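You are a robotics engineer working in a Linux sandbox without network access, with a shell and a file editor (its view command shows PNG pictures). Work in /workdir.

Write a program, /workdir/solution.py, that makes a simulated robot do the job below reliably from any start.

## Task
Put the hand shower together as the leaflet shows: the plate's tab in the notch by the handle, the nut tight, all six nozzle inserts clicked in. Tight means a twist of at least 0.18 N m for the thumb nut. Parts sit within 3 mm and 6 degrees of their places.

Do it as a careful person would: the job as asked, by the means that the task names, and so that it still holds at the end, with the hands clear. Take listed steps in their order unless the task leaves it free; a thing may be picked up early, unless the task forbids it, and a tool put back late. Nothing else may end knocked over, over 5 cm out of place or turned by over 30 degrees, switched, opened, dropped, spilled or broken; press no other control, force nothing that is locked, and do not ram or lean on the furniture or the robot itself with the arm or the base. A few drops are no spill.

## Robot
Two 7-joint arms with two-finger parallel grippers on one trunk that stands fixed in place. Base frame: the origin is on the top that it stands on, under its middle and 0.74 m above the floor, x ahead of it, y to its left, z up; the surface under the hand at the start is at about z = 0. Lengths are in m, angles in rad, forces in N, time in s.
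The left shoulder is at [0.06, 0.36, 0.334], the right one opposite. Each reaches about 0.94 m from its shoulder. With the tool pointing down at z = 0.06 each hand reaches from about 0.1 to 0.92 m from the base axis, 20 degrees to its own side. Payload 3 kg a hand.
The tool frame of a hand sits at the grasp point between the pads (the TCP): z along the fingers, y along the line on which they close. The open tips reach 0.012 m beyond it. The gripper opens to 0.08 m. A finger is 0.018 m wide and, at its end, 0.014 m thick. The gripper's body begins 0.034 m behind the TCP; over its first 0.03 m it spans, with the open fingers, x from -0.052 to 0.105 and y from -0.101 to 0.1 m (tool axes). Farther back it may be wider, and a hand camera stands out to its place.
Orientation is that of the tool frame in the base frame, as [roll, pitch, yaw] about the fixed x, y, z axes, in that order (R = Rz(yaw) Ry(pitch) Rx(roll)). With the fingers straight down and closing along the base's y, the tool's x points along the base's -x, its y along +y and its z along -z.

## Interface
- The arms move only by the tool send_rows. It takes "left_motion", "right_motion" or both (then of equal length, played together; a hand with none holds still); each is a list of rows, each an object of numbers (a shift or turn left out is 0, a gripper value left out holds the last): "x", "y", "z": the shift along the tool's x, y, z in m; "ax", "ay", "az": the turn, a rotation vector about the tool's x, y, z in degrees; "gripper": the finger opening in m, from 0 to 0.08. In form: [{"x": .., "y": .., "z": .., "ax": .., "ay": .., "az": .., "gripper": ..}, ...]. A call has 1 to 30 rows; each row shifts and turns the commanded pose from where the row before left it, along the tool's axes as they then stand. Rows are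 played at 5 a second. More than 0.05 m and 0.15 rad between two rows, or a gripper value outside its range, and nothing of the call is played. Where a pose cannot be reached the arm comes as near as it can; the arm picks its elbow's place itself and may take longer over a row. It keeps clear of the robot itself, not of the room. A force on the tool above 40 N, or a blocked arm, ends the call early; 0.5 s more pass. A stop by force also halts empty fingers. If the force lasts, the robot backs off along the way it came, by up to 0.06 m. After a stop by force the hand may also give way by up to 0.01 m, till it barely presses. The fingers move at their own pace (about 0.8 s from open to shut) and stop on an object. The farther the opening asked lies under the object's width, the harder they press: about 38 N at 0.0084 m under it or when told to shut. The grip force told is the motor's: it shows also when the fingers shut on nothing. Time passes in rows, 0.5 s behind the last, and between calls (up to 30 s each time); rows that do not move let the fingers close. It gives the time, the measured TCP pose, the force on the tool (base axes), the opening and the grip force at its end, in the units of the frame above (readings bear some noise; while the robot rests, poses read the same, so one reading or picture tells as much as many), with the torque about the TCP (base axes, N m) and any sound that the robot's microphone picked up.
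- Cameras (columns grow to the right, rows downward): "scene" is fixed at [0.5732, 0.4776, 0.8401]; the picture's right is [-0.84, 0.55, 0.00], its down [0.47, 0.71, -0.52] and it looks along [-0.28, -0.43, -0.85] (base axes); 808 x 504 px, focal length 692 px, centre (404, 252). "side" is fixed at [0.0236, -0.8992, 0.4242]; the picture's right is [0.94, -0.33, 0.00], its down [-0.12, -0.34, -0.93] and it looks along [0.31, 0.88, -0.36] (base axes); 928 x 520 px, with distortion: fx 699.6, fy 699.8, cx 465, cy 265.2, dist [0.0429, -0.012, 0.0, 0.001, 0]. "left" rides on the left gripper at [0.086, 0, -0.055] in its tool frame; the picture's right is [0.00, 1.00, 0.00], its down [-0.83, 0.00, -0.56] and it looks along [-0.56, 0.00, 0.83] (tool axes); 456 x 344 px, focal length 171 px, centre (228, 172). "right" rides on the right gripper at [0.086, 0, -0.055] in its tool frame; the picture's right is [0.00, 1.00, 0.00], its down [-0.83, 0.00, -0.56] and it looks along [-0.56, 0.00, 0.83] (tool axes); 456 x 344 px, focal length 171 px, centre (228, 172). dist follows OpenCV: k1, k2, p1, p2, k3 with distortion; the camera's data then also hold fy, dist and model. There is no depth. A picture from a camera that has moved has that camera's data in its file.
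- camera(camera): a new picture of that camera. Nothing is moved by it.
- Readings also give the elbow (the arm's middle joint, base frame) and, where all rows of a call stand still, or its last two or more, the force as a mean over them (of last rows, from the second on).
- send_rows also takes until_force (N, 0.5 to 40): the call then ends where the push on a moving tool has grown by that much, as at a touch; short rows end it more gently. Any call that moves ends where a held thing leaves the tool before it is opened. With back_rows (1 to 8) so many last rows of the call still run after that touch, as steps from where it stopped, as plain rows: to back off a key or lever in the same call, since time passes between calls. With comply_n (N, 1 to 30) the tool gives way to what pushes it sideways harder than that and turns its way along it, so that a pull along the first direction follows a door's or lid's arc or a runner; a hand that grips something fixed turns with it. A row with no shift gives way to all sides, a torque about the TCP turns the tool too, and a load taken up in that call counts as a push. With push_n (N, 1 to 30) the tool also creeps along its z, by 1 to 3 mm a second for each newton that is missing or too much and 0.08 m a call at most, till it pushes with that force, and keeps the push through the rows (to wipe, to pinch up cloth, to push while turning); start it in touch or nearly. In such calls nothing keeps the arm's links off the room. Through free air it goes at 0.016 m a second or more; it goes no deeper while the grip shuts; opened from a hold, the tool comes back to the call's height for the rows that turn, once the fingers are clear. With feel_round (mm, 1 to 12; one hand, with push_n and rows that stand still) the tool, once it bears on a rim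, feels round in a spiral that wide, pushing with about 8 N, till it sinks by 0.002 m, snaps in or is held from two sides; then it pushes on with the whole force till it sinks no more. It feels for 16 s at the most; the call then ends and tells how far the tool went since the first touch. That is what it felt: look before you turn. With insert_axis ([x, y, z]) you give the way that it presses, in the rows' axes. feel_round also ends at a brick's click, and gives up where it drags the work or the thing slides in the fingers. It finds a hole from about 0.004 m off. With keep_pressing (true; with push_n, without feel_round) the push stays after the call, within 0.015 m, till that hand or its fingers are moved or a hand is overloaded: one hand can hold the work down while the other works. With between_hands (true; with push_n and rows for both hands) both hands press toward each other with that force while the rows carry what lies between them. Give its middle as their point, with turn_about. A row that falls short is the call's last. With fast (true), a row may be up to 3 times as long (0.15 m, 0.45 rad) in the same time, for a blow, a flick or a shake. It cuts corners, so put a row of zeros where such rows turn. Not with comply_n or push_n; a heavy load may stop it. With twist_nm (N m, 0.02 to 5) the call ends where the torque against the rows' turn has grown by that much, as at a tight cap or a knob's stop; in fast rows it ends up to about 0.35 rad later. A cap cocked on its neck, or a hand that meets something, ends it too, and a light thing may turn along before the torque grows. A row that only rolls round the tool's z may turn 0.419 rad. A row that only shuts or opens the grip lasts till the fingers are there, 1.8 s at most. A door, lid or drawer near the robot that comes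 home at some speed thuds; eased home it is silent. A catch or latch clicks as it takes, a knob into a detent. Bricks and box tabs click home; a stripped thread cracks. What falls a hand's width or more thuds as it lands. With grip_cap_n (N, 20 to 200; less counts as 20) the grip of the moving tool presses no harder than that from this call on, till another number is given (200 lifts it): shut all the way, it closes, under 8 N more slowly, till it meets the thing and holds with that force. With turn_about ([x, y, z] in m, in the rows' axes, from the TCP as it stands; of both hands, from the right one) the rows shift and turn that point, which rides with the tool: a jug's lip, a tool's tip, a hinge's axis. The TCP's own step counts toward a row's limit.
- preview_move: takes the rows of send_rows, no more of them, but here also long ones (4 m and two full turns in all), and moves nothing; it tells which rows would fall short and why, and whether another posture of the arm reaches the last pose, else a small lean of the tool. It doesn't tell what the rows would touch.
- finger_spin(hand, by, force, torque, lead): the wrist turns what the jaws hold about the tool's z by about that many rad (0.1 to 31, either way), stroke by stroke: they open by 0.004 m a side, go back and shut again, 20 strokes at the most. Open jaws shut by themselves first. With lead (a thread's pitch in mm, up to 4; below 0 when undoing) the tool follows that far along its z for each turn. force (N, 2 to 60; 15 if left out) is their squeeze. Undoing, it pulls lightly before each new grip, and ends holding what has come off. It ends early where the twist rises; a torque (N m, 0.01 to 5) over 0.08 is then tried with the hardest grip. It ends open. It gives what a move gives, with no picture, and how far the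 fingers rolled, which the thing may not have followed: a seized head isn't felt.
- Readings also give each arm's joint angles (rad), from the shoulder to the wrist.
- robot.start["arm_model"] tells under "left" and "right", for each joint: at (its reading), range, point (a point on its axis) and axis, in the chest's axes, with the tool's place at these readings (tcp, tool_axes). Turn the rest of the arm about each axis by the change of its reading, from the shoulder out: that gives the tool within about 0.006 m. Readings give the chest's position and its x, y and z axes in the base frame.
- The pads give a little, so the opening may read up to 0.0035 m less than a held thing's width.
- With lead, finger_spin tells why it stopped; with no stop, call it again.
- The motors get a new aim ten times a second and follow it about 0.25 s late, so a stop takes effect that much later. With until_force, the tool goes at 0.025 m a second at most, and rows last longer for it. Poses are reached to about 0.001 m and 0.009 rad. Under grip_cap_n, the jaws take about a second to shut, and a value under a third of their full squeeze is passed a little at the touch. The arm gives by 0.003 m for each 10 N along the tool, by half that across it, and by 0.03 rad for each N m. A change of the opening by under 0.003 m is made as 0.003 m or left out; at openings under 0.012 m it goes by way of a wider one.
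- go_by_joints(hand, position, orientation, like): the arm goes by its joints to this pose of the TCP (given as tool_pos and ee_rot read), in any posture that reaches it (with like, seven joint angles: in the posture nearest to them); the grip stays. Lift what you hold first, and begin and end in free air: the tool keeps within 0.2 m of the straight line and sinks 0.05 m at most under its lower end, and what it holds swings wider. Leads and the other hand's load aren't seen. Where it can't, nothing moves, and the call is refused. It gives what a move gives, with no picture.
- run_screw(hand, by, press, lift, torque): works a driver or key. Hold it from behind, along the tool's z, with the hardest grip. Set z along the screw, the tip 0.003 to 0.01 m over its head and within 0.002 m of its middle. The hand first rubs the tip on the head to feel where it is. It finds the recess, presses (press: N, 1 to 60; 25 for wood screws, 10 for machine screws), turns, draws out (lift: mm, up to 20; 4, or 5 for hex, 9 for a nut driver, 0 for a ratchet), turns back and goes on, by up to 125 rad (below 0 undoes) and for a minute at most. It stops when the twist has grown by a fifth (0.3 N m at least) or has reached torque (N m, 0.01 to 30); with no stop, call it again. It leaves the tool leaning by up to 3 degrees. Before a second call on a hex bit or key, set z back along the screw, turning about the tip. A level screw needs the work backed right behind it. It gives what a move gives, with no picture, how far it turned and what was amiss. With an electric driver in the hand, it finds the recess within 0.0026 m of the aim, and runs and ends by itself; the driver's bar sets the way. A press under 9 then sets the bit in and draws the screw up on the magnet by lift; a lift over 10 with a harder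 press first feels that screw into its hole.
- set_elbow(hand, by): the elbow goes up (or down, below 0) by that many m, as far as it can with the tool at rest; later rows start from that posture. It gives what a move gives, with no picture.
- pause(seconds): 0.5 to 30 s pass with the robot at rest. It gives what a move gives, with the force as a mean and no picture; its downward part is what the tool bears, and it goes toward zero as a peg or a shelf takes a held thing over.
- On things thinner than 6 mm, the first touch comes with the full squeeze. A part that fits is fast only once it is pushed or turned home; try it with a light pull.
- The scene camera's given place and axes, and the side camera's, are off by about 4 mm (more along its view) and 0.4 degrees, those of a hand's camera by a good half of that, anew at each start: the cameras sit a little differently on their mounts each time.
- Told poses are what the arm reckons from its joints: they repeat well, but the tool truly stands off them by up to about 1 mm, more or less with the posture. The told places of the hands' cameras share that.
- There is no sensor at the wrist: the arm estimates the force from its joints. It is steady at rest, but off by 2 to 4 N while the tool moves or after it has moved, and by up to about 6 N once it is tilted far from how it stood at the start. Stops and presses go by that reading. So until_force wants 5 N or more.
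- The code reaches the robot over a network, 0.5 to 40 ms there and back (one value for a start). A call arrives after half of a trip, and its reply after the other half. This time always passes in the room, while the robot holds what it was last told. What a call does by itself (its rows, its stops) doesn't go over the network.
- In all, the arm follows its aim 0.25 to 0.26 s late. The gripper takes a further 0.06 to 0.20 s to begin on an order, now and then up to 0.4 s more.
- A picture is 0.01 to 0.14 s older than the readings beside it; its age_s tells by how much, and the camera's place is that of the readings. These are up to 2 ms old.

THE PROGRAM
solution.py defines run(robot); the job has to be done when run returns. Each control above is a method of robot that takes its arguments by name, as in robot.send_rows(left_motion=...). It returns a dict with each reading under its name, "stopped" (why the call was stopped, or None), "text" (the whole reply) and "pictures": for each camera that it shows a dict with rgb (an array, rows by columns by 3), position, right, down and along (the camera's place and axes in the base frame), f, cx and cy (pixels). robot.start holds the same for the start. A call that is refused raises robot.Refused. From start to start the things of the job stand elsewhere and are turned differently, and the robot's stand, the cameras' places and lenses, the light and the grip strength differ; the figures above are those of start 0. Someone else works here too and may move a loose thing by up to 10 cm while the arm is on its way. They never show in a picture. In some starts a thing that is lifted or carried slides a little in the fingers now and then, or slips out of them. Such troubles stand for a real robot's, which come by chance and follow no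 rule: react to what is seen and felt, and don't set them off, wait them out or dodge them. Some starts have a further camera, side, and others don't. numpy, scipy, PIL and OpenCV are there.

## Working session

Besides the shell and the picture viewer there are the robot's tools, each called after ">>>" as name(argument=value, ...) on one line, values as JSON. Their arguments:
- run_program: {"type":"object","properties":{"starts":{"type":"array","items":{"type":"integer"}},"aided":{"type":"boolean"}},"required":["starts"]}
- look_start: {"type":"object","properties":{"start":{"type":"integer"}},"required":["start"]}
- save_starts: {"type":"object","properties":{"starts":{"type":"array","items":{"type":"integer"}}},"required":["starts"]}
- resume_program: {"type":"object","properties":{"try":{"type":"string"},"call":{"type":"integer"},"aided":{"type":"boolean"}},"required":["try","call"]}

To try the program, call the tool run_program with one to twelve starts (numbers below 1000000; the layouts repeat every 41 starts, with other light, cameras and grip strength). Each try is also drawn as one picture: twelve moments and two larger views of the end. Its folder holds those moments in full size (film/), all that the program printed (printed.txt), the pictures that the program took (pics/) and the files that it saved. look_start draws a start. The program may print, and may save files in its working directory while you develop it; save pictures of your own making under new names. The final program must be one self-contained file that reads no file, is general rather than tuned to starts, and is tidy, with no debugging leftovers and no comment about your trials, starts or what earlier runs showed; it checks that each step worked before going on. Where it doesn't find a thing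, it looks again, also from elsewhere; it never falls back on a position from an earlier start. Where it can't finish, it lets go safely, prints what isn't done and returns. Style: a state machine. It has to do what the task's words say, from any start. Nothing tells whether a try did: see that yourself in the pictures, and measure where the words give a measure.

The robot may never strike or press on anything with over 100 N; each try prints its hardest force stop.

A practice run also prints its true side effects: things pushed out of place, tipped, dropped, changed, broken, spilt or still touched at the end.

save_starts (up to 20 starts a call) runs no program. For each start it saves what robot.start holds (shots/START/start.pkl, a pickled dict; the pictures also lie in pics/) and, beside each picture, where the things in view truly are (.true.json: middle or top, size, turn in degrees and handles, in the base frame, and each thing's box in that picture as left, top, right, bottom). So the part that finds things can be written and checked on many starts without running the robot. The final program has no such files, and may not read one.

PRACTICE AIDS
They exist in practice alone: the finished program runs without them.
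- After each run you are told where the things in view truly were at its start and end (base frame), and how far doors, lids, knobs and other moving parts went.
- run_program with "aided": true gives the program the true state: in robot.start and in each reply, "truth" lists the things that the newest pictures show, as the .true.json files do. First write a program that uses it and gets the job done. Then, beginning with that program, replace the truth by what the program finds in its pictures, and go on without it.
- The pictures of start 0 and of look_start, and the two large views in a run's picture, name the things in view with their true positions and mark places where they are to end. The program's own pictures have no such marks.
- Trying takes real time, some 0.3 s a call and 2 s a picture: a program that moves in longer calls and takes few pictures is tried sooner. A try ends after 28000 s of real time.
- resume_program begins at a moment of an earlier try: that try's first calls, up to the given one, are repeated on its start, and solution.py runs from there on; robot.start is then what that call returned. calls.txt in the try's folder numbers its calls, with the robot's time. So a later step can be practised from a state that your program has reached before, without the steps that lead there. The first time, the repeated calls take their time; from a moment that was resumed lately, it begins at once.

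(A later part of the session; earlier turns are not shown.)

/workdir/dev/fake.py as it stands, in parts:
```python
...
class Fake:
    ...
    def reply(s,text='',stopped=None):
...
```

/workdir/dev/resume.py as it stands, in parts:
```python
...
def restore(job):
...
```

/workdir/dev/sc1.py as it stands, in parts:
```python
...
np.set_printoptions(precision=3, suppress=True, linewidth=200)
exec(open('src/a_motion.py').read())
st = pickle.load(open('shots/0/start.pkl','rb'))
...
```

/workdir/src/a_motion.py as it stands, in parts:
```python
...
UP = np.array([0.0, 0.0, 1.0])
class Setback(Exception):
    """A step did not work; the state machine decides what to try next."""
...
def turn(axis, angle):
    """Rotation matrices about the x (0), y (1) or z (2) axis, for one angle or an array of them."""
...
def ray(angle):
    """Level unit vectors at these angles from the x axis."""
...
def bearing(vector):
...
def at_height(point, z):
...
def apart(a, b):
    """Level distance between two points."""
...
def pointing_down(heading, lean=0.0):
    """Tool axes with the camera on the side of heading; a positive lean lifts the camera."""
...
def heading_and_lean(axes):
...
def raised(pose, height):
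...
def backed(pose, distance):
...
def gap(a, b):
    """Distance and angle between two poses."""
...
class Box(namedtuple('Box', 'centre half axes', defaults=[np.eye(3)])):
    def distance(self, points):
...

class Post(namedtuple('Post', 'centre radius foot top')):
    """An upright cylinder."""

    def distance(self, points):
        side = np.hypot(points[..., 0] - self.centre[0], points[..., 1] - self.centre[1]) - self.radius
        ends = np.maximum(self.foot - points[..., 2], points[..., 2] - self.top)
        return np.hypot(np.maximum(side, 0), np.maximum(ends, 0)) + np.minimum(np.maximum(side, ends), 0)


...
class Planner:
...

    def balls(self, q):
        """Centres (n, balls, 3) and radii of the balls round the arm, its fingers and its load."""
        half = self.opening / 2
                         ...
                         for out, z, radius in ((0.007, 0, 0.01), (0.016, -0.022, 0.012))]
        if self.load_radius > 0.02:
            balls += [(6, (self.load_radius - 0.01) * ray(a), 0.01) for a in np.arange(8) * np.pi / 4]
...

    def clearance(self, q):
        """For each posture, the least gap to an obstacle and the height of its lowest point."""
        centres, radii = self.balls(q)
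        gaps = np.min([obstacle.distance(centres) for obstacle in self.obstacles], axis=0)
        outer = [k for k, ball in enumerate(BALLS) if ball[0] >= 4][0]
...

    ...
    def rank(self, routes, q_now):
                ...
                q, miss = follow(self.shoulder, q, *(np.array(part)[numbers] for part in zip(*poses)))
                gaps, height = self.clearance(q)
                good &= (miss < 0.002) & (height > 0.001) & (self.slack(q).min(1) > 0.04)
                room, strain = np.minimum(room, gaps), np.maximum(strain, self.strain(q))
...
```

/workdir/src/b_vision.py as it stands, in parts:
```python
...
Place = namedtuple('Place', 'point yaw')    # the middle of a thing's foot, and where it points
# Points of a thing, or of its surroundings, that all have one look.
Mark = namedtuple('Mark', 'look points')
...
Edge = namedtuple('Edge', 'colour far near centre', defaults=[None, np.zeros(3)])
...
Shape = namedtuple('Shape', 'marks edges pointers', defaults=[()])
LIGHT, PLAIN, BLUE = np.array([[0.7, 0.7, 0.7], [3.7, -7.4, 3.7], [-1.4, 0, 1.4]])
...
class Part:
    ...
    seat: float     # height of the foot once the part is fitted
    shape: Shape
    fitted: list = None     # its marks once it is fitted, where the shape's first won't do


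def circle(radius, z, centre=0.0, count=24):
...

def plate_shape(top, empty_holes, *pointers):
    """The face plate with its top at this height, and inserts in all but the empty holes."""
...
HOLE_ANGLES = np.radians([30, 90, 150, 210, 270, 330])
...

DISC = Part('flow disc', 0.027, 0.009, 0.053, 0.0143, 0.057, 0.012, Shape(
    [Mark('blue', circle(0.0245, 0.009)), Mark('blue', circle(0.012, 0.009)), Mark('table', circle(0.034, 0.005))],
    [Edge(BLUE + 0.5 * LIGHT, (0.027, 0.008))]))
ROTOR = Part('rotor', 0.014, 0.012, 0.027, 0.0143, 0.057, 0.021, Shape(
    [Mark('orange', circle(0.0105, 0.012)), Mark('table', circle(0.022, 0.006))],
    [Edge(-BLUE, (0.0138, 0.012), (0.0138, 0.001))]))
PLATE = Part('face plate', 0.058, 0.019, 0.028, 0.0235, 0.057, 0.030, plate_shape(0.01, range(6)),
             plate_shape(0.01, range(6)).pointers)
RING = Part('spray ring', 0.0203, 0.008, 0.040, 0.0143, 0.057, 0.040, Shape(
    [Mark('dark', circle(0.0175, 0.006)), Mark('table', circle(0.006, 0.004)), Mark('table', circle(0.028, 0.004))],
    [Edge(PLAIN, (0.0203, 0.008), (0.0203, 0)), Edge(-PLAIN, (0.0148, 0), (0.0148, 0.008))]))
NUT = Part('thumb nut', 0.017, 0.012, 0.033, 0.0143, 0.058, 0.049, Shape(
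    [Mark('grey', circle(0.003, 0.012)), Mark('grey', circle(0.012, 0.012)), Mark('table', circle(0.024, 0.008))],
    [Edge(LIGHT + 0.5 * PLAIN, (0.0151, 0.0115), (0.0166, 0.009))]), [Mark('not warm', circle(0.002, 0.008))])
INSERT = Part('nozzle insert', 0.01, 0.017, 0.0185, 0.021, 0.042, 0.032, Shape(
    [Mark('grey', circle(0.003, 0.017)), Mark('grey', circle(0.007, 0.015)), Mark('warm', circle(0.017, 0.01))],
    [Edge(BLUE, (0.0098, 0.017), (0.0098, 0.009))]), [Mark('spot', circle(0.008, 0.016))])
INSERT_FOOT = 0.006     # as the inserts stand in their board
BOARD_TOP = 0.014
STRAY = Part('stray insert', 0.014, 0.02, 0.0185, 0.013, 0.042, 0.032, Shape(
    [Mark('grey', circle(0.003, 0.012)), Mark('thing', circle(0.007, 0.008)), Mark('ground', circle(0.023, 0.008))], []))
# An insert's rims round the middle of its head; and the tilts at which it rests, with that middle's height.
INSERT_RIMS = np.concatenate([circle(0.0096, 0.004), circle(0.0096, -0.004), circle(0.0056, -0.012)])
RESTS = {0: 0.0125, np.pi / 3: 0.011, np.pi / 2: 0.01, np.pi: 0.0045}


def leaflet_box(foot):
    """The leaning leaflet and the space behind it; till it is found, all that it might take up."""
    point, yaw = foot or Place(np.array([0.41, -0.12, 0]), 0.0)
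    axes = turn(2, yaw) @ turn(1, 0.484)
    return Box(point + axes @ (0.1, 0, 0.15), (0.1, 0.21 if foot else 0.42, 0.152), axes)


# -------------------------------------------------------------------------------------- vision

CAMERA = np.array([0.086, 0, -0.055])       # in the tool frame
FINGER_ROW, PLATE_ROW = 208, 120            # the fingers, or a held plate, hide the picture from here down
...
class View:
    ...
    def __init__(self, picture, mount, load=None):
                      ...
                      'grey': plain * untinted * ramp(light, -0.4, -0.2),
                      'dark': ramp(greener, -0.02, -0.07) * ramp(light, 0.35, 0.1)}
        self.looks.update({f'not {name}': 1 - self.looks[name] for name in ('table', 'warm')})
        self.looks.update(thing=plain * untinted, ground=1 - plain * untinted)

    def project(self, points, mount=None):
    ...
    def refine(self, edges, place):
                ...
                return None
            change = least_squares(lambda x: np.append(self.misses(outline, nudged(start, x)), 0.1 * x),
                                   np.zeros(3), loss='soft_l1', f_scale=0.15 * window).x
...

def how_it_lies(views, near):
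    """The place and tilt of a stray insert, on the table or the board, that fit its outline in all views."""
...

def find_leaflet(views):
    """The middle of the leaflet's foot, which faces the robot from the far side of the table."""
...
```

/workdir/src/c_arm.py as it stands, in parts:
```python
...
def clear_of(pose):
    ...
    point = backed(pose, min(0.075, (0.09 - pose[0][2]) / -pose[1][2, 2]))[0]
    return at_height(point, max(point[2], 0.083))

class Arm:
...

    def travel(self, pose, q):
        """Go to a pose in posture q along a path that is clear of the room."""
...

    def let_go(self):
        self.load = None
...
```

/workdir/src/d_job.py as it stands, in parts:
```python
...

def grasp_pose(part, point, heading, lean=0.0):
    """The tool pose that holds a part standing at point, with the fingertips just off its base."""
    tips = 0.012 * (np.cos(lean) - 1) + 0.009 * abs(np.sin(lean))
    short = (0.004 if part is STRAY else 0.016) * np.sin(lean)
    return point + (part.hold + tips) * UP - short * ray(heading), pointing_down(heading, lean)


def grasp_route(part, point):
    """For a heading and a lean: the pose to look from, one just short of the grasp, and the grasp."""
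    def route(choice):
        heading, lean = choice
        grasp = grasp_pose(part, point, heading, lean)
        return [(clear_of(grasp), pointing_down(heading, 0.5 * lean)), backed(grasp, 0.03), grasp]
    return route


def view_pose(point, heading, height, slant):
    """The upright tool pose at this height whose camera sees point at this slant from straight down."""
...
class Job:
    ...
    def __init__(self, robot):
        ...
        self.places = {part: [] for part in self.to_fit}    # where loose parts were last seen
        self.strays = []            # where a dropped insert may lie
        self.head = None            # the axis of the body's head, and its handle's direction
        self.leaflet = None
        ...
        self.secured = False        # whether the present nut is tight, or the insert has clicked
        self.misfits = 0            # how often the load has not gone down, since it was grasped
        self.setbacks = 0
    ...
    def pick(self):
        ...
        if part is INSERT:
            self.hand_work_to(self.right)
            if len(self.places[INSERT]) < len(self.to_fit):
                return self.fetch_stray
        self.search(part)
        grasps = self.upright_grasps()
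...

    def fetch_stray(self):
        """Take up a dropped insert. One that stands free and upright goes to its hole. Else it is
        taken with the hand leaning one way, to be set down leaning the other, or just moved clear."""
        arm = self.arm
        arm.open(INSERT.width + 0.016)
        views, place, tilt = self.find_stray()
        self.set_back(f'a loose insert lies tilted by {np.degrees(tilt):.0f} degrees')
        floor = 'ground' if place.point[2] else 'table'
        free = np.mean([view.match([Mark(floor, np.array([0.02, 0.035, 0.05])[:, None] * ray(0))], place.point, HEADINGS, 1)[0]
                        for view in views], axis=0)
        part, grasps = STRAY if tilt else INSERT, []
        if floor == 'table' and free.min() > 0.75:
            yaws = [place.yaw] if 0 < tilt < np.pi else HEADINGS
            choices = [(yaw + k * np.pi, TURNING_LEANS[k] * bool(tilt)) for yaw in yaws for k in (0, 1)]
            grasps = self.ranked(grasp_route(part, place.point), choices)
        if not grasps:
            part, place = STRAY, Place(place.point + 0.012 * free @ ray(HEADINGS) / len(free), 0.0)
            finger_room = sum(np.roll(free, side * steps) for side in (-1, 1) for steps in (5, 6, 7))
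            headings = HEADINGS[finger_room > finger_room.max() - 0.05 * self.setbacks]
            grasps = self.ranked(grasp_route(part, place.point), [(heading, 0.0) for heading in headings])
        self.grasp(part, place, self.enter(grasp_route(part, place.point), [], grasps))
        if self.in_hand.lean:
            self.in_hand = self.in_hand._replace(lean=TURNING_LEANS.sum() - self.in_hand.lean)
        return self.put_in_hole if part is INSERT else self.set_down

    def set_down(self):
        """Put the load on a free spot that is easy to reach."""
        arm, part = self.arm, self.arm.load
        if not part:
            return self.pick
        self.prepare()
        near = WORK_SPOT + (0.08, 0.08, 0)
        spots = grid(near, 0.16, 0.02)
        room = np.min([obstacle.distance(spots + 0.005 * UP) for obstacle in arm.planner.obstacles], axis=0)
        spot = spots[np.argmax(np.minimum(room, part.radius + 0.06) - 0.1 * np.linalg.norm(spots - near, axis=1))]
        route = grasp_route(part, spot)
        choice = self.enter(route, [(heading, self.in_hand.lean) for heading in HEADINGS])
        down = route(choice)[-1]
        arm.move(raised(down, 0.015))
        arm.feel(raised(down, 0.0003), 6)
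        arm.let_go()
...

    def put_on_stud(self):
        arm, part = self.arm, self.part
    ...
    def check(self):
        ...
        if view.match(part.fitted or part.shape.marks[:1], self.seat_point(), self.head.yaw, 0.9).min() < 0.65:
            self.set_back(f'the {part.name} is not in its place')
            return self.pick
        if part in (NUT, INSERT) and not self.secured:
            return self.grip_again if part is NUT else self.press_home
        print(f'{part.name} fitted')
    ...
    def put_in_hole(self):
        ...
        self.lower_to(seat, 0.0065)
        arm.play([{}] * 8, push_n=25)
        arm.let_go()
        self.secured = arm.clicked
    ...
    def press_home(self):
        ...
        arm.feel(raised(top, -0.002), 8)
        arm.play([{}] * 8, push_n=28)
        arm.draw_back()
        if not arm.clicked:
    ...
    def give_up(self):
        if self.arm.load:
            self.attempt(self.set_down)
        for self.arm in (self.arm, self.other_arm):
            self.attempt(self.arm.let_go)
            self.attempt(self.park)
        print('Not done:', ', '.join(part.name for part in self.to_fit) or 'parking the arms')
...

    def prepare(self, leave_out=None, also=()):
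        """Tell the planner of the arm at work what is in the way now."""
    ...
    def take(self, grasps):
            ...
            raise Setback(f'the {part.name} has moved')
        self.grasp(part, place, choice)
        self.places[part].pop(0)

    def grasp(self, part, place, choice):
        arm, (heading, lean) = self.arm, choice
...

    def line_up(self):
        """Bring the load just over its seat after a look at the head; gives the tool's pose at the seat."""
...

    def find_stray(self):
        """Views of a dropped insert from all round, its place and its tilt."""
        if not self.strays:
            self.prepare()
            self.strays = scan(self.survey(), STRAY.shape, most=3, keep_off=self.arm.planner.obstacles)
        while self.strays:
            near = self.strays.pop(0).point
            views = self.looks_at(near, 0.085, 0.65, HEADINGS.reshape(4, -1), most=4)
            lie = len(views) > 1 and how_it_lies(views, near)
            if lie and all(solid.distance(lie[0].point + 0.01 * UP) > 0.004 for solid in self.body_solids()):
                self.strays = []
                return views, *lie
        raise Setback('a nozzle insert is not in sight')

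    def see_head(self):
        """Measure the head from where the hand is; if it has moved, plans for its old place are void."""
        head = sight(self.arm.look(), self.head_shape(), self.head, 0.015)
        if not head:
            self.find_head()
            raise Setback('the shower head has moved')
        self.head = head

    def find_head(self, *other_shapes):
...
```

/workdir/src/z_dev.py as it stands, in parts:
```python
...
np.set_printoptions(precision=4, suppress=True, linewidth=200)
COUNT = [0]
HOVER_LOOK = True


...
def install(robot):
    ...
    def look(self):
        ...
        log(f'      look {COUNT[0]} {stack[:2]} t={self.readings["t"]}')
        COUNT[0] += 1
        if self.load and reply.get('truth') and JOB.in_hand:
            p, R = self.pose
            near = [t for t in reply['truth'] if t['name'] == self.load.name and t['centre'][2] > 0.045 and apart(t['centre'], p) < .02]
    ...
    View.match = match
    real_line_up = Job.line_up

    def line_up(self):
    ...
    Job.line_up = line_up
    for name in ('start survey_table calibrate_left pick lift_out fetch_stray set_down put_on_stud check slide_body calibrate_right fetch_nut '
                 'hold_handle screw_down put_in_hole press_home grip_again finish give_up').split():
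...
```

View /workdir/dev/m.png

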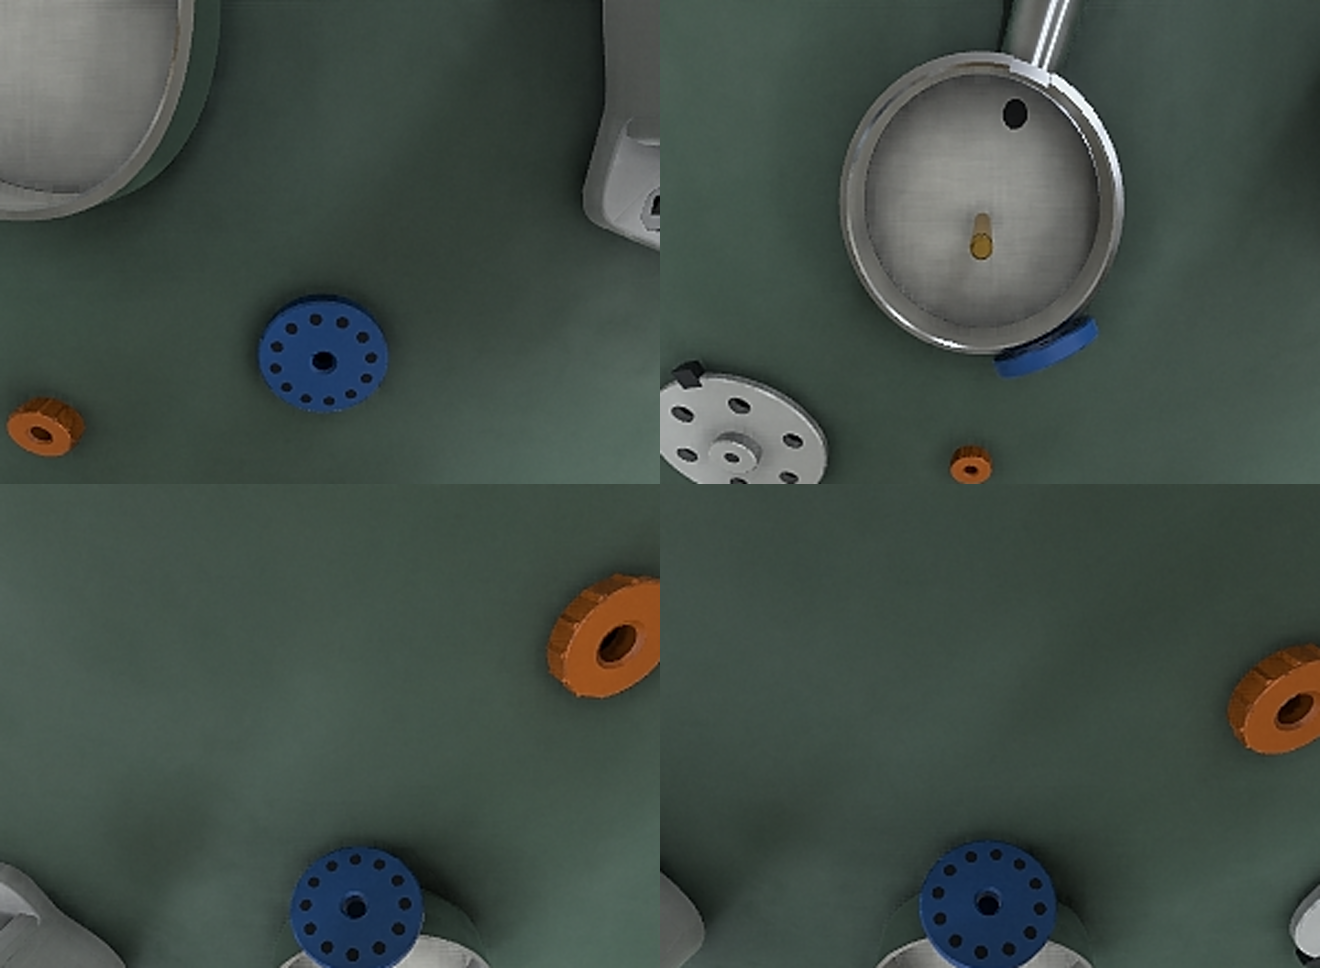

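```bash
cd /workdir; rm -rf src_v029; cp -r src src_v029; python - <<'E'
import re
def sub(s,a,b,n=1):
    assert s.count(a)>=1,a
    assert n==0 or s.count(a)==n,(a,s.count(a))
    return s.replace(a,b)
# ---- motion
p='src/a_motion.py'; s=open(p).read()
s=sub(s,'''    def balls(self, q):
''','''    def balls(self, q, with_load=True):
''')
s=sub(s,"        if self.load_radius > 0.02:","        if with_load and self.load_radius > 0.02:")
s=sub(s,'''    def clearance(self, q):
        """For each posture, the least gap to an obstacle and the height of its lowest point."""
        centres, radii = self.balls(q)
''','''    def clearance(self, q, with_load=True):
        """For each posture, the least gap to an obstacle and the height of its lowest point."""
        centres, radii = self.balls(q, with_load)
''')
s=sub(s,"                gaps, height = self.clearance(q)\n","                gaps, height = self.clearance(q, with_load=False)\n")
open(p,'w').write(s)

# ---- vision
p='src/b_vision.py'; s=open(p).read()
s=sub(s,'''    shape: Shape
    fitted: list = None     # its marks once it is fitted, where the shape's first won't do
''','''    look: str
    rims: np.ndarray    # points on its outline, from where the fingers take it if it has been dropped
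    shape: Shape
    fitted: list = None     # its marks once it is fitted, where the shape's first won't do
''')
s=sub(s,'''def plate_shape(''','''def rims(*circles):
    return np.concatenate([circle(radius, z, count=16) for radius, z in circles])


def plate_shape(''')
a=s.index("DISC = Part("); b=s.index("def leaflet_box")
s=s[:a]+'''DISC = Part(
    'flow disc', 0.027, 0.009, 0.053, 0.0143, 0.057, 0.012, 'blue', rims((0.0265, 0.004), (0.0265, -0.004)),
    Shape([Mark('blue', circle(0.0245, 0.009)), Mark('blue', circle(0.012, 0.009)), Mark('table', circle(0.034, 0.005))],
          [Edge(BLUE + 0.5 * LIGHT, (0.027, 0.008))]))
ROTOR = Part(
    'rotor', 0.014, 0.012, 0.027, 0.0143, 0.057, 0.021, 'orange', rims((0.0134, 0.0055), (0.0134, -0.0055)),
    Shape([Mark('orange', circle(0.0105, 0.012)), Mark('table', circle(0.022, 0.006))],
          [Edge(-BLUE, (0.0138, 0.012), (0.0138, 0.001))]))
PLATE = Part(
    'face plate', 0.058, 0.019, 0.028, 0.0235, 0.057, 0.030, 'white', rims((0.055, -0.01), (0.05, -0.01)),
    plate_shape(0.01, range(6)), plate_shape(0.01, range(6)).pointers)
RING = Part(
    'spray ring', 0.0203, 0.008, 0.040, 0.0143, 0.057, 0.040, 'dark', rims((0.0195, 0.0035), (0.0195, -0.0035)),
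    Shape([Mark('dark', circle(0.0175, 0.006)), Mark('table', circle(0.006, 0.004)), Mark('table', circle(0.028, 0.004))],
          [Edge(PLAIN, (0.0203, 0.008), (0.0203, 0)), Edge(-PLAIN, (0.0148, 0), (0.0148, 0.008))]))
NUT = Part(
    'thumb nut', 0.017, 0.012, 0.033, 0.0143, 0.058, 0.049, 'thing', rims((0.015, 0.005), (0.016, -0.005)),
    Shape([Mark('grey', circle(0.003, 0.012)), Mark('grey', circle(0.012, 0.012)), Mark('table', circle(0.024, 0.008))],
          [Edge(LIGHT + 0.5 * PLAIN, (0.0151, 0.0115), (0.0166, 0.009))]),
    [Mark('not warm', circle(0.002, 0.008))])
INSERT = Part(
    'nozzle insert', 0.01, 0.017, 0.0185, 0.021, 0.042, 0.032, 'thing',
    rims((0.0096, 0.004), (0.0096, -0.004), (0.0056, -0.012)),
    Shape([Mark('grey', circle(0.003, 0.017)), Mark('grey', circle(0.007, 0.015)), Mark('warm', circle(0.017, 0.01))],
          [Edge(BLUE, (0.0098, 0.017), (0.0098, 0.009))]),
    [Mark('spot', circle(0.008, 0.016))])
INSERT_FOOT = 0.006     # as the inserts stand in their board


def blob(part):
    """A loose description of a part, however it lies on the table."""
    core = np.concatenate([circle(share * part.radius, 0.01) for share in ((0.85,) if part is RING else (0.3, 0.7))])
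    return Shape([Mark(part.look, core), Mark(f'not {part.look}', circle(part.radius + 0.013, 0.008))], [])


'''+s[b:]
s=sub(s,'''                      'dark': ramp(greener, -0.02, -0.07) * ramp(light, 0.35, 0.1)}
        self.looks.update({f'not {name}': 1 - self.looks[name] for name in ('table', 'warm')})
        self.looks.update(thing=plain * untinted, ground=1 - plain * untinted)
''','''                      'dark': ramp(greener, -0.02, -0.07) * ramp(light, 0.35, 0.1), 'thing': plain * untinted}
        self.looks.update({f'not {name}': 1 - look for name, look in self.looks.items()})
''')
a=s.index("def how_it_lies"); b=s.index("def find_leaflet")
s=s[:a]+'''def how_it_lies(views, part, look, near, reach, keep_off):
    """How a dropped part lies up to reach from a point, such that it fills its outline in all views.

    Many guesses are drawn, and new ones ever closer round the best of them.
    """
    random = np.random.default_rng(0)
    halo = circle(part.radius + 0.007, part.rims[:, 2].mean(), count=16)
    guesses = random.uniform((-reach, -reach, 0, 0, -np.pi), (reach, reach, 0.065, np.pi, np.pi), (30000, 5))
    for spread in np.geomspace(1, 0.03, 20):
        middles, axes = at_height(near, 0) + guesses[:, :3], turn(1, -guesses[:, 3]) @ turn(2, -guesses[:, 4])
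        marks = [Mark(look, part.rims @ axes), Mark(f'not {look}', halo @ axes)]
        scores = np.mean([(0.7, 0.3) @ view.match(marks, middles) for view in views], axis=0)
        points = middles[:, None] + marks[0].points
        depths = np.max([-points[..., 2], *(-solid.distance(points) for solid in keep_off)], axis=0)
        scores -= 30 * np.maximum(depths.max(1) - 0.001, 0)
        best = np.argsort(-scores)[:200]
        guesses = np.repeat(guesses[best], 15, axis=0)
        guesses += spread * random.normal(0, (0.005, 0.005, 0.005, 0.4, 0.4), guesses.shape)
    axis = axes[best[0], 2] * (1 if part is INSERT else np.sign(axes[best[0], 2, 2]))
    return Lie(scores[best[0]], middles[best[0]], points[best[0], :, 2].min(), np.arccos(axis[2]), bearing(axis))


'''+s[b:]
s=sub(s,'''# Points of a thing, or of its surroundings''','''# How a dropped part lies: its middle, the height of its lowest point, its tilt and which way that goes.
Lie = namedtuple('Lie', 'score middle floor tilt yaw')
# Points of a thing, or of its surroundings''')
open(p,'w').write(s)

# ---- job
p='src/d_job.py'; s=open(p).read()
a=s.index("def grasp_pose"); b=s.index("def view_pose")
s=s[:a]+'''def grasp_pose(part, point, heading, lean=0.0):
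    """The tool pose that holds a part standing at point; with no part, the fingertips end just over point."""
    hold, depth = (part.hold, 0.016) if part else (0.013, 0.004)
    tips = 0.012 * (np.cos(lean) - 1) + 0.009 * abs(np.sin(lean))
    return point + (hold + tips) * UP - depth * np.sin(lean) * ray(heading), pointing_down(heading, lean)


def grasp_route(part, point):
    """For a heading and a lean: the pose to look from, one just short of the grasp, and the grasp."""
    def route(choice):
        heading, lean = choice
        grasp = grasp_pose(part, point, heading, lean)
        return [(clear_of(grasp), pointing_down(heading, 0.5 * lean)), backed(grasp, 0.03), grasp]
    return route


'''+s[b:]
s=sub(s,"        self.strays = []            # where a dropped insert may lie\n","        self.strays = []            # points near which a dropped part may lie\n")
s=sub(s,'''            self.hand_work_to(self.right)
            if len(self.places[INSERT]) < len(self.to_fit):
                return self.fetch_stray
''','''            self.hand_work_to(self.right)
''')
a=s.index("    def fetch_stray"); b=s.index("    def put_on_stud")
s=s[:a]+'''    def fetch_stray(self):
        """Take up a dropped part and bring it to a free spot. If it lies on its side or head there,
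        it is taken with the hand leaning one way, to be set down leaning the other."""
        part = self.part
        arm = self.hand_work_to(self.right if part in (NUT, INSERT) else self.left)
        arm.open(part.width + 0.016)
        views, lie = self.find_stray()
        self.set_back(f'the {part.name} lies loose, tilted by {np.degrees(lie.tilt):.0f} degrees')
        upright, free = lie.tilt < 0.35, apart(lie.middle, self.free_spot()) < 0.05
        if upright and part is not INSERT and lie.floor < 0.004:
            self.places[part] = scan(views, part.shape)
            if self.places[part]:
                return self.pick
        foot = at_height(lie.middle, max(lie.middle[2] - 0.009, lie.floor, 0))
        yaws = [lie.yaw] if np.sin(lie.tilt) > 0.25 else HEADINGS
        fitting = upright and free and part is INSERT
        turning = not upright and free
        leans = TURNING_LEANS if turning else np.array([-1, 1]) * min(lie.tilt, 0.5) * (part is PLATE)
        route = grasp_route(part, at_height(foot, 0)) if fitting else grasp_route(None, foot)
        self.prepare(leave_out='head', also=self.head_solids(-0.003))
        grasps = self.ranked(route, [(yaw + k * np.pi, leans[k]) for yaw in yaws for k in (0, 1)])
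        if not grasps or self.misses % 3 == 2:
            turning, grasps = False, self.ranked(route, [(heading, 0.0) for heading in HEADINGS])
        self.misses += 1
        heading, lean = self.enter(route, [], grasps)
        self.grasp(part, route((heading, lean)), Place(at_height(foot, 0), heading), 0.0025 if fitting else 0.006)
        self.in_hand = self.in_hand._replace(lean=TURNING_LEANS.sum() - lean if turning else 0.0)
        return self.put_in_hole if fitting else self.set_down_stray

    def set_down(self):
        if not self.arm.load:
            return self.check
        place = self.lay_down()
        if self.part is INSERT:
            return self.fetch_stray
        self.places[self.part].insert(0, place)
        return self.pick

    def set_down_stray(self):
        if self.arm.load:
            self.lay_down()
        return self.fetch_stray

'''+s[b:]
s=sub(s,'''            self.set_back(f'the {part.name} is not in its place')
            return self.pick
''','''            self.set_back(f'the {part.name} is not in its place')
            self.strays = []
            return self.fetch_stray
''')
s=sub(s,'''        if self.arm.load:
            self.attempt(self.set_down)
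''','''        if self.arm.load:
            self.attempt(self.lay_down)
        if self.arm.load:
            self.attempt(lambda: self.arm.feel((at_height(self.arm.pose[0], 0.016), self.arm.pose[1]), 6))
''')
s=sub(s,'''    def prepare(self, leave_out=None''','''    def head_solids(self, margin):
        """The body with what is fitted to it, as close as the fingers or a dropped part may come."""
        point, yaw = self.head
        posts = [(point, 0.004, 0.056), (point, 0.047, 0.012)]
        posts += [(point, part.radius, part.seat + part.height) for part in (DISC, ROTOR, RING, NUT) if part not in self.to_fit]
        if PLATE in self.to_fit:
            posts += [(place, 0.004, 0.034) for place in circle(0.052, 0, point, 40)]
        else:
            posts += [(point, 0.056, 0.04), (point, 0.014, 0.049)]
            posts += [(point + HOLE_CIRCLE * ray(yaw + angle), 0.01, 0.049) for angle in HOLE_ANGLES[:6 - len(self.empty_holes)]]
        return [Post(centre, radius + margin, 0, top + margin) for centre, radius, top in posts] + self.body_solids()[-1:]

    def prepare(self, leave_out=None''')
s=sub(s,"        self.grasp(part, place, choice)\n","        self.grasp(part, grasp_route(part, place.point)(choice), place)\n")
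a=s.index("    def grasp(self"); b=s.index("    def line_up")
s=s[:a]+'''    def grasp(self, part, route, place, within=0.0025):
        arm, (_, near, grasp) = self.arm, route
        heading, lean = heading_and_lean(grasp[1])
        arm.move(near, 0.0006)
        arm.feel(grasp)
        point, axes = arm.pose
        if gap(arm.pose, grasp)[0] > within:
            raise Setback(f'the fingers do not get round the {part.name}')
        if not arm.shut(part.width):
            raise Setback(f'no grip on the {part.name}')
        arm.load, self.misses = part, 0
        self.in_hand = Hold((place.point - point) @ axes * (1, 0, 1), place.yaw - heading, lean)
        self.attempt(arm.lift)

    def free_spot(self):
        """A spot on the table that is easy to reach, with room all round."""
        self.prepare()
        near = WORK_SPOT + (0.08, 0.08, 0)
        spots = grid(near, 0.16, 0.02)
        room = np.min([obstacle.distance(spots + 0.005 * UP) for obstacle in self.arm.planner.obstacles], axis=0)
        return spots[np.argmax(np.minimum(room, self.part.radius + 0.06) - 0.1 * np.linalg.norm(spots - near, axis=1))]

    def lay_down(self):
        """Put the load on the free spot; gives its place there."""
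        arm, spot = self.arm, self.free_spot()
        route = grasp_route(None, spot)
        heading, lean = self.enter(route, [(heading, self.in_hand.lean) for heading in HEADINGS])
        down = grasp_pose(None, spot, heading, lean)
        arm.move(raised(down, 0.028))
        arm.feel(raised(down, 0.001), 6)
        self.strays = [spot]
        arm.let_go()
        return Place(spot, heading + self.in_hand.yaw)

'''+s[b:]
s=s.replace('self.misfits','self.misses')
s=sub(s,"# how often the load has not gone down, since it was grasped","# failed tries to grasp a stray, or to get the load down")
a=s.index("    def find_stray"); b=s.index("    def see_head")
s=s[:a]+'''    def find_stray(self):
        """Views of the dropped part from all round, and how it lies: on the table, or on or against the head."""
        part = self.part
        if not self.strays:
            self.find_head()
            views = self.survey()
            places = scan(views, part.shape) + scan(views, blob(part), most=2, keep_off=self.arm.planner.obstacles)
            self.strays = [place.point for place in places] + [self.head.point]
        while self.strays:
            near = self.strays.pop(0)
            on_head = near is self.head.point
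            reach = 0.075 if on_head else 0.03
            views = self.looks_at(near, 0.045 + reach + part.radius, 0.55, HEADINGS.reshape(4, -1), most=4)
            looks = [part.look] + ['spot'] * (on_head and part.look == 'thing')
            lies = [how_it_lies(views, part, look, near, reach, self.head_solids(-0.001)) for look in looks if len(views) > 1]
            log('      LIE', part.name, on_head, lies)
            if lies and max(lies).score > 0.75:
                self.strays = [at_height(max(lies).middle, 0)]
                return views, max(lies)
        raise Setback(f'the {part.name} is not in sight')

'''+s[b:]
s=sub(s,"        arm.play([{}] * 8, push_n=25)\n","        arm.press(22)\n")
s=sub(s,"        arm.play([{}] * 8, push_n=28)\n","        arm.press(24)\n")
open(p,'w').write(s)

p='src/c_arm.py'; s=open(p).read()
s=sub(s,'''    def travel(self''','''    def press(self, force):
        """Push on along the tool, slowly, till the push has grown by this much."""
        self.play([{'z': 0.001}] * 18, until_force=force)

    def travel(self''')
s=sub(s,'''    def let_go(self):''','''    def lift(self):
        """Bring the load into free air, slowly at first so that it doesn't tilt against its holder."""
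        self.play(self.rows_to([backed(self.pose, 0.012)], 0.002))
        self.draw_back()

    def let_go(self):''')
s=sub(s,'''    return at_height(point, max(point[2], 0.083))''','''    return at_height(point, max(point[2], 0.083))''')
open(p,'w').write(s)
E
sed -i "s/fetch_stray set_down put/fetch_stray set_down set_down_stray put/" src/z_dev.py; dev/mk.sh dev; cat src/b_stub.py
```

```text
TRUTH = []
class View:
    def __init__(self, picture, mount, load=None):
        self.truth, self.mount = list(TRUTH), mount
    def match(self, marks, point, yaw, unseen):
        return np.array([float(any(apart(p.point, point) < .004 and abs(p.point[2] - point[2]) < .009 for n in NAMES.values() for p in true_places(self, n) if n != 'shower body'))])
NAMES = {id(p.shape): p.name for p in (DISC, ROTOR, PLATE, RING, NUT, INSERT)}
def true_places(view, name):
    out = []
    for t in view.truth:
        if t['name'] == name:
            yaw = np.radians(t['yaw'])
            back = {'shower body': 0.073, 'face plate': 0.0035}.get(name, 0)
            p = at_height(np.array(t['centre']) - back * ray(yaw), t['foot_top_z'][0])
            if name == 'leaflet':
                yaw += np.pi / 2
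                p = p - 0.0965 * ray(yaw)
            out.append(Place(p, yaw))
    return out
def sight(view, shape, guess, reach):
    near = [p for p in true_places(view, NAMES.get(id(shape), 'shower body')) if apart(p.point, guess.point) < reach and abs(p.point[2] - guess.point[2]) < 0.009]
    return min(near, key=lambda p: apart(p.point, guess.point)) if near else None
def scan(views, shape, foot=0.0, most=1, keep_off=()):
    return [p for v in views[:1] for p in true_places(v, NAMES.get(id(shape), 'shower body')) if p.point[2] < 0.01][:most]
def find_leaflet(views):
    return true_places(views[0], 'leaflet')[0]
def fit_mount(views, shape, places):
    return np.zeros(6), places[-1]
```

```bash
cd /workdir; python - <<'E'
def sub(s,a,b,n=1):
    assert s.count(a)==n,(a,s.count(a))
    return s.replace(a,b)
p='src/a_motion.py'; s=open(p).read()
s=sub(s,'''class Post(namedtuple('Post', 'centre radius foot top')):
    """An upright cylinder."""

    def distance(self, points):
        side = np.hypot(points[..., 0] - self.centre[0], points[..., 1] - self.centre[1]) - self.radius
''','''class Post(namedtuple('Post', 'centre radius foot top bore', defaults=[-1])):
    """An upright cylinder, hollow if it has a bore."""

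    def distance(self, points):
        out = np.hypot(points[..., 0] - self.centre[0], points[..., 1] - self.centre[1])
        side = np.maximum(out - self.radius, self.bore - out)
''')
open(p,'w').write(s)
p='src/d_job.py'; s=open(p).read()
a=s.index("    def head_solids"); b=s.index("    def prepare")
s=s[:a]+'''    def head_solids(self, shrink):
        """The body in more detail, with the parts that are fitted to it, all a little smaller than they are."""
        point, yaw = self.head
        posts = [Post(point, 0.004, 0, 0.056), Post(point, 0.05, 0, 0.012), Post(point, 0.056, 0, 0.035, 0.05 + shrink)]
        posts += [Post(point, part.radius, 0, part.seat + part.height - 0.009 * (part is PLATE))
                  for part in (DISC, ROTOR, PLATE, RING, NUT) if part not in self.to_fit]
        posts += [Post(point + HOLE_CIRCLE * ray(yaw + angle), INSERT.radius, 0, INSERT.seat + INSERT.height)
                  for angle in HOLE_ANGLES[:6 - len(self.empty_holes)]]
        return [post._replace(radius=post.radius - shrink, top=post.top - shrink) for post in posts] + self.body_solids()[-1:]

'''+s[b:]
s=sub(s,"head_solids(-0.003)","head_solids(0.003)")
a=s.index("        while self.strays:"); b=s.index("    def see_head")
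s=s[:a]+'''        while self.strays:
            near, reach, looks = self.strays.pop(0), 0.03, [part.look]
            if apart(near, self.head.point) < 0.06:
                near, reach, looks = self.head.point, 0.075, looks + ['spot'] * (part.look == 'thing')
            views = self.looks_at(near, 0.045 + reach + part.radius, 0.55, HEADINGS.reshape(4, -1), most=4)
            if len(views) > 1:
                lies = [how_it_lies(views, part, look, near, reach, self.head_solids(0.001)) for look in looks]
                lie = max(lies, key=lambda lie: lie.score)
                if lie.score > 0.75:
                    self.strays = [at_height(lie.middle, 0)]
                    return views, lie
        raise Setback(f'the {part.name} is not in sight')

'''+s[b:]
open(p,'w').write(s)
p='src/z_dev.py'; s=open(p).read()
s=sub(s,'''    real_line_up = Job.line_up
''','''    global how_it_lies
    real_lies = how_it_lies

    def how_it_lies(views, part, look, near, reach, keep_off):
        lie = real_lies(views, part, look, near, reach, keep_off)
        ts = sorted([t for t in LAST.get('truth') or [] if t['name'] == part.name], key=lambda t: apart(t['centre'], lie.middle))
        t = ts and ts[0]
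        log(f'   LIE {COUNT[0] - len(views)}+{len(views)} {look} reach {reach} score {lie.score:.2f} at', (lie.middle * 1e3).round().astype(int), f'tilt {np.degrees(lie.tilt):.0f} yaw {np.degrees(lie.yaw):.0f}',
            t and f"| true off {((np.array(t['centre']) - lie.middle) * 1e3).round().astype(int)} tilt {t['tilt']} from head {apart(t['centre'], JOB.head.point) * 1e3:.0f}")
        with open('x_lies.pkl', 'ab') as f:
            pickle.dump(dict(n=COUNT[0] - len(views), count=len(views), part=part.name, look=look, near=near, reach=reach, to_fit=[p.name for p in JOB.to_fit]), f)
        return lie
    real_line_up = Job.line_up
''')
s=sub(s,"        COUNT[0] += 1\n","        COUNT[0] += 1\n        LAST['truth'] = reply.get('truth')\n")
s=sub(s,"COUNT = [0]\n","COUNT = [0]\nLAST = {}\n")
open(p,'w').write(s)
E
cat > src/t_stress.py <<'E'


def tamper(job):
    rng = np.random.default_rng(int(abs(job.left.pose[0][0]) * 1e4) + SEED)
    done = {p: 0 for p in PLAN}
    for name in ('put_on_stud', 'put_in_hole'):
        def state(real=getattr(job, name)):
            arm, part = job.arm, job.part
            if arm.load and part.name in done and done[part.name] < PLAN[part.name]:
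                done[part.name] += 1
                job.setbacks = 0
                r = rng.uniform(0.0, 0.1) + (0.03 if part is PLATE else 0)
                spot = job.head.point + r * ray(rng.uniform(-1, 3.5)) + rng.uniform(0.095, 0.15) * UP
                job.prepare()
                job.enter(lambda h: [(spot, pointing_down(h))], HEADINGS)
                log(f'#### drop {done[part.name]} of {part.name} r={r:.3f} z={spot[2]:.3f}')
                arm.open(part.width + 0.012)
                arm.play([{}] * 3)
            elif done == PLAN and arm.load and STOP:
                return None
            return real()
        state.__name__ = name
        setattr(job, name, state)


def run(robot):
    global JOB
    install(robot)
    JOB = Job(robot)
    if 'restore' in globals():
        restore(JOB)
    tamper(JOB)
    JOB.run()
E
echo "PLAN, SEED, STOP = {'flow disc': 4, 'rotor': 4}, 0, True" > src/t_plan.py; dev/mk.sh dev "t_plan.py t_stress.py"
cat > dev/show.sh <<'E'
for r in "$@"; do echo "-- $r"; grep -E "^>>|LIE|####" runs/$r/x_dev.txt | grep -v "lies loose" | cut -c1-170; done
E
chmod +x dev/show.sh
```

```text
(no output)
```

>>> run_program(starts=[12,20], aided=true)

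```text
start 12: the program ran to its end; ended at 393 s after 438 calls; force stops 0; side effects: none; picture: runs/030_start12/film.png
truly, at the start (base frame, m): shower body middle [0.216, -0.274, 0.028], turned -89.0 degrees; flow disc middle [0.164, -0.09, 0.005], turned -59.0 degrees; rotor middle [0.325, 0.055, 0.006], turned -91.0 degrees; face plate middle [0.372, -0.092, 0.01], turned -43.0 degrees; spray ring middle [0.294, 0.129, 0.004], turned -117.0 degrees; nozzle insert middle [0.349, -0.425, 0.015], turned -90.0 degrees; nozzle insert middle [0.349, -0.48, 0.015], turned -90.0 degrees; nozzle insert middle [0.349, -0.535, 0.015], turned -90.0 degrees; nozzle insert middle [0.401, -0.425, 0.015], turned -90.0 degrees; nozzle insert middle [0.401, -0.48, 0.015], turned -90.0 degrees; nozzle insert middle [0.401, -0.535, 0.015], turned -90.0 degrees; thumb nut middle [0.155, -0.455, 0.006], turned -53.0 degrees; leaflet middle [0.597, -0.292, 0.133], turned -94.0 degrees
truly, at the end (base frame, m): shower body middle [0.242, -0.331, 0.028], turned -79.0 degrees; flow disc middle [0.218, -0.219, 0.039], turned 15.0 degrees; rotor middle [0.325, 0.055, 0.006], turned -91.0 degrees; face plate middle [0.372, -0.092, 0.01], turned -43.0 degrees; spray ring middle [0.294, 0.129, 0.004], turned -117.0 degrees; nozzle insert middle [0.349, -0.425, 0.015], turned -90.0 degrees; nozzle insert middle [0.349, -0.48, 0.015], turned -90.0 degrees; nozzle insert middle [0.349, -0.535, 0.015], turned -90.0 degrees; nozzle insert middle [0.401, -0.425, 0.015], turned -90.0 degrees; nozzle insert middle [0.401, -0.48, 0.015], turned -90.0 degrees; nozzle insert middle [0.401, -0.535, 0.015], turned -90.0 degrees; thumb nut middle [0.155, -0.455, 0.006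], turned -53.0 degrees
the flow disc is not in its place
the flow disc lies loose, tilted by 1 degrees
the flow disc is not in its place
the flow disc lies loose, tilted by 31 degrees
fetch_stray: no grip on the flow disc
fetch_stray: the flow disc is not in sight
the flow disc lies loose, tilted by 87 degrees
fetch_stray: no grip on the flow disc
the flow disc lies loose, tilted by 86 degrees
fetch_stray: no grip on the flow disc
fetch_stray: the flow disc is not in sight
fetch_stray: the shower head is not in sight
the flow disc lies loose, tilted by 64 degrees
fetch_stray: no grip on the flow disc
the flow disc lies loose, tilted by 70 degrees
fetch_stray: no grip on the flow disc
the flow disc lies loose, tilted by 47 degrees
fetch_stray: the left arm finds no way there
Not done: flow disc, rotor, face plate, spray ring, thumb nut, nozzle insert, nozzle insert, nozzle insert, nozzle insert, nozzle insert, nozzle insert

start 20: the program ran to its end; ended at 769 s after 575 calls; force stops 0; side effects: none; picture: runs/030_start20/film.png
truly, at the start (base frame, m): shower body middle [0.22, -0.237, 0.028], turned -70.0 degrees; flow disc middle [0.102, -0.009, 0.005], turned -71.0 degrees; rotor middle [0.181, 0.058, 0.006], turned -62.0 degrees; face plate middle [0.346, 0.035, 0.01], turned -76.0 degrees; spray ring middle [0.393, 0.197, 0.004], turned -69.0 degrees; nozzle insert middle [0.349, -0.325, 0.015], turned -90.0 degrees; nozzle insert middle [0.349, -0.38, 0.015], turned -90.0 degrees; nozzle insert middle [0.349, -0.435, 0.015], turned -90.0 degrees; nozzle insert middle [0.401, -0.325, 0.015], turned -90.0 degrees; nozzle insert middle [0.401, -0.38, 0.015], turned -90.0 degrees; nozzle insert middle [0.401, -0.435, 0.015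], turned -90.0 degrees; thumb nut middle [0.252, -0.49, 0.006], turned -58.0 degrees; leaflet middle [0.573, -0.111, 0.133], turned -100.0 degrees
truly, at the end (base frame, m): shower body middle [0.249, -0.207, 0.028], turned -56.0 degrees; flow disc middle [0.182, -0.165, 0.039], turned -46.0 degrees; rotor middle [0.181, 0.058, 0.006], turned -62.0 degrees; face plate middle [0.346, 0.035, 0.01], turned -76.0 degrees; spray ring middle [0.393, 0.197, 0.004], turned -69.0 degrees; nozzle insert middle [0.349, -0.325, 0.015], turned -90.0 degrees; nozzle insert middle [0.349, -0.38, 0.015], turned -90.0 degrees; nozzle insert middle [0.349, -0.435, 0.015], turned -90.0 degrees; nozzle insert middle [0.401, -0.325, 0.015], turned -90.0 degrees; nozzle insert middle [0.401, -0.38, 0.015], turned -90.0 degrees; nozzle insert middle [0.401, -0.435, 0.015], turned -90.0 degrees; thumb nut middle [0.252, -0.49, 0.006], turned -58.0 degrees
lift_out: no grip on the flow disc
lift_out: the flow disc is no longer there
the flow disc is not in its place
the flow disc lies loose, tilted by 3 degrees
the flow disc is not in its place
the flow disc lies loose, tilted by 66 degrees
the flow disc lies loose, tilted by 0 degrees
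the flow disc is not in its place
the flow disc lies loose, tilted by 25 degrees
fetch_stray: no grip on the flow disc
fetch_stray: the flow disc is not in sight
fetch_stray: the flow disc is not in sight
fetch_stray: the flow disc is not in sight
fetch_stray: the flow disc is not in sight
fetch_stray: the flow disc is not in sight
the flow disc lies loose, tilted by 87 degrees
fetch_stray: no grip on the flow disc
fetch_stray: the flow disc is not in sight
fetch_stray: the flow disc is not in sight
the flow disc lies loose, tilted by 85 degrees
fetch_stray: no grip on the flow disc
fetch_stray: the flow disc is not in sight
fetch_stray: the flow disc is not in sight
Not done: flow disc, rotor, face plate, spray ring, thumb nut, nozzle insert, nozzle insert, nozzle insert, nozzle insert, nozzle insert, nozzle insert
```

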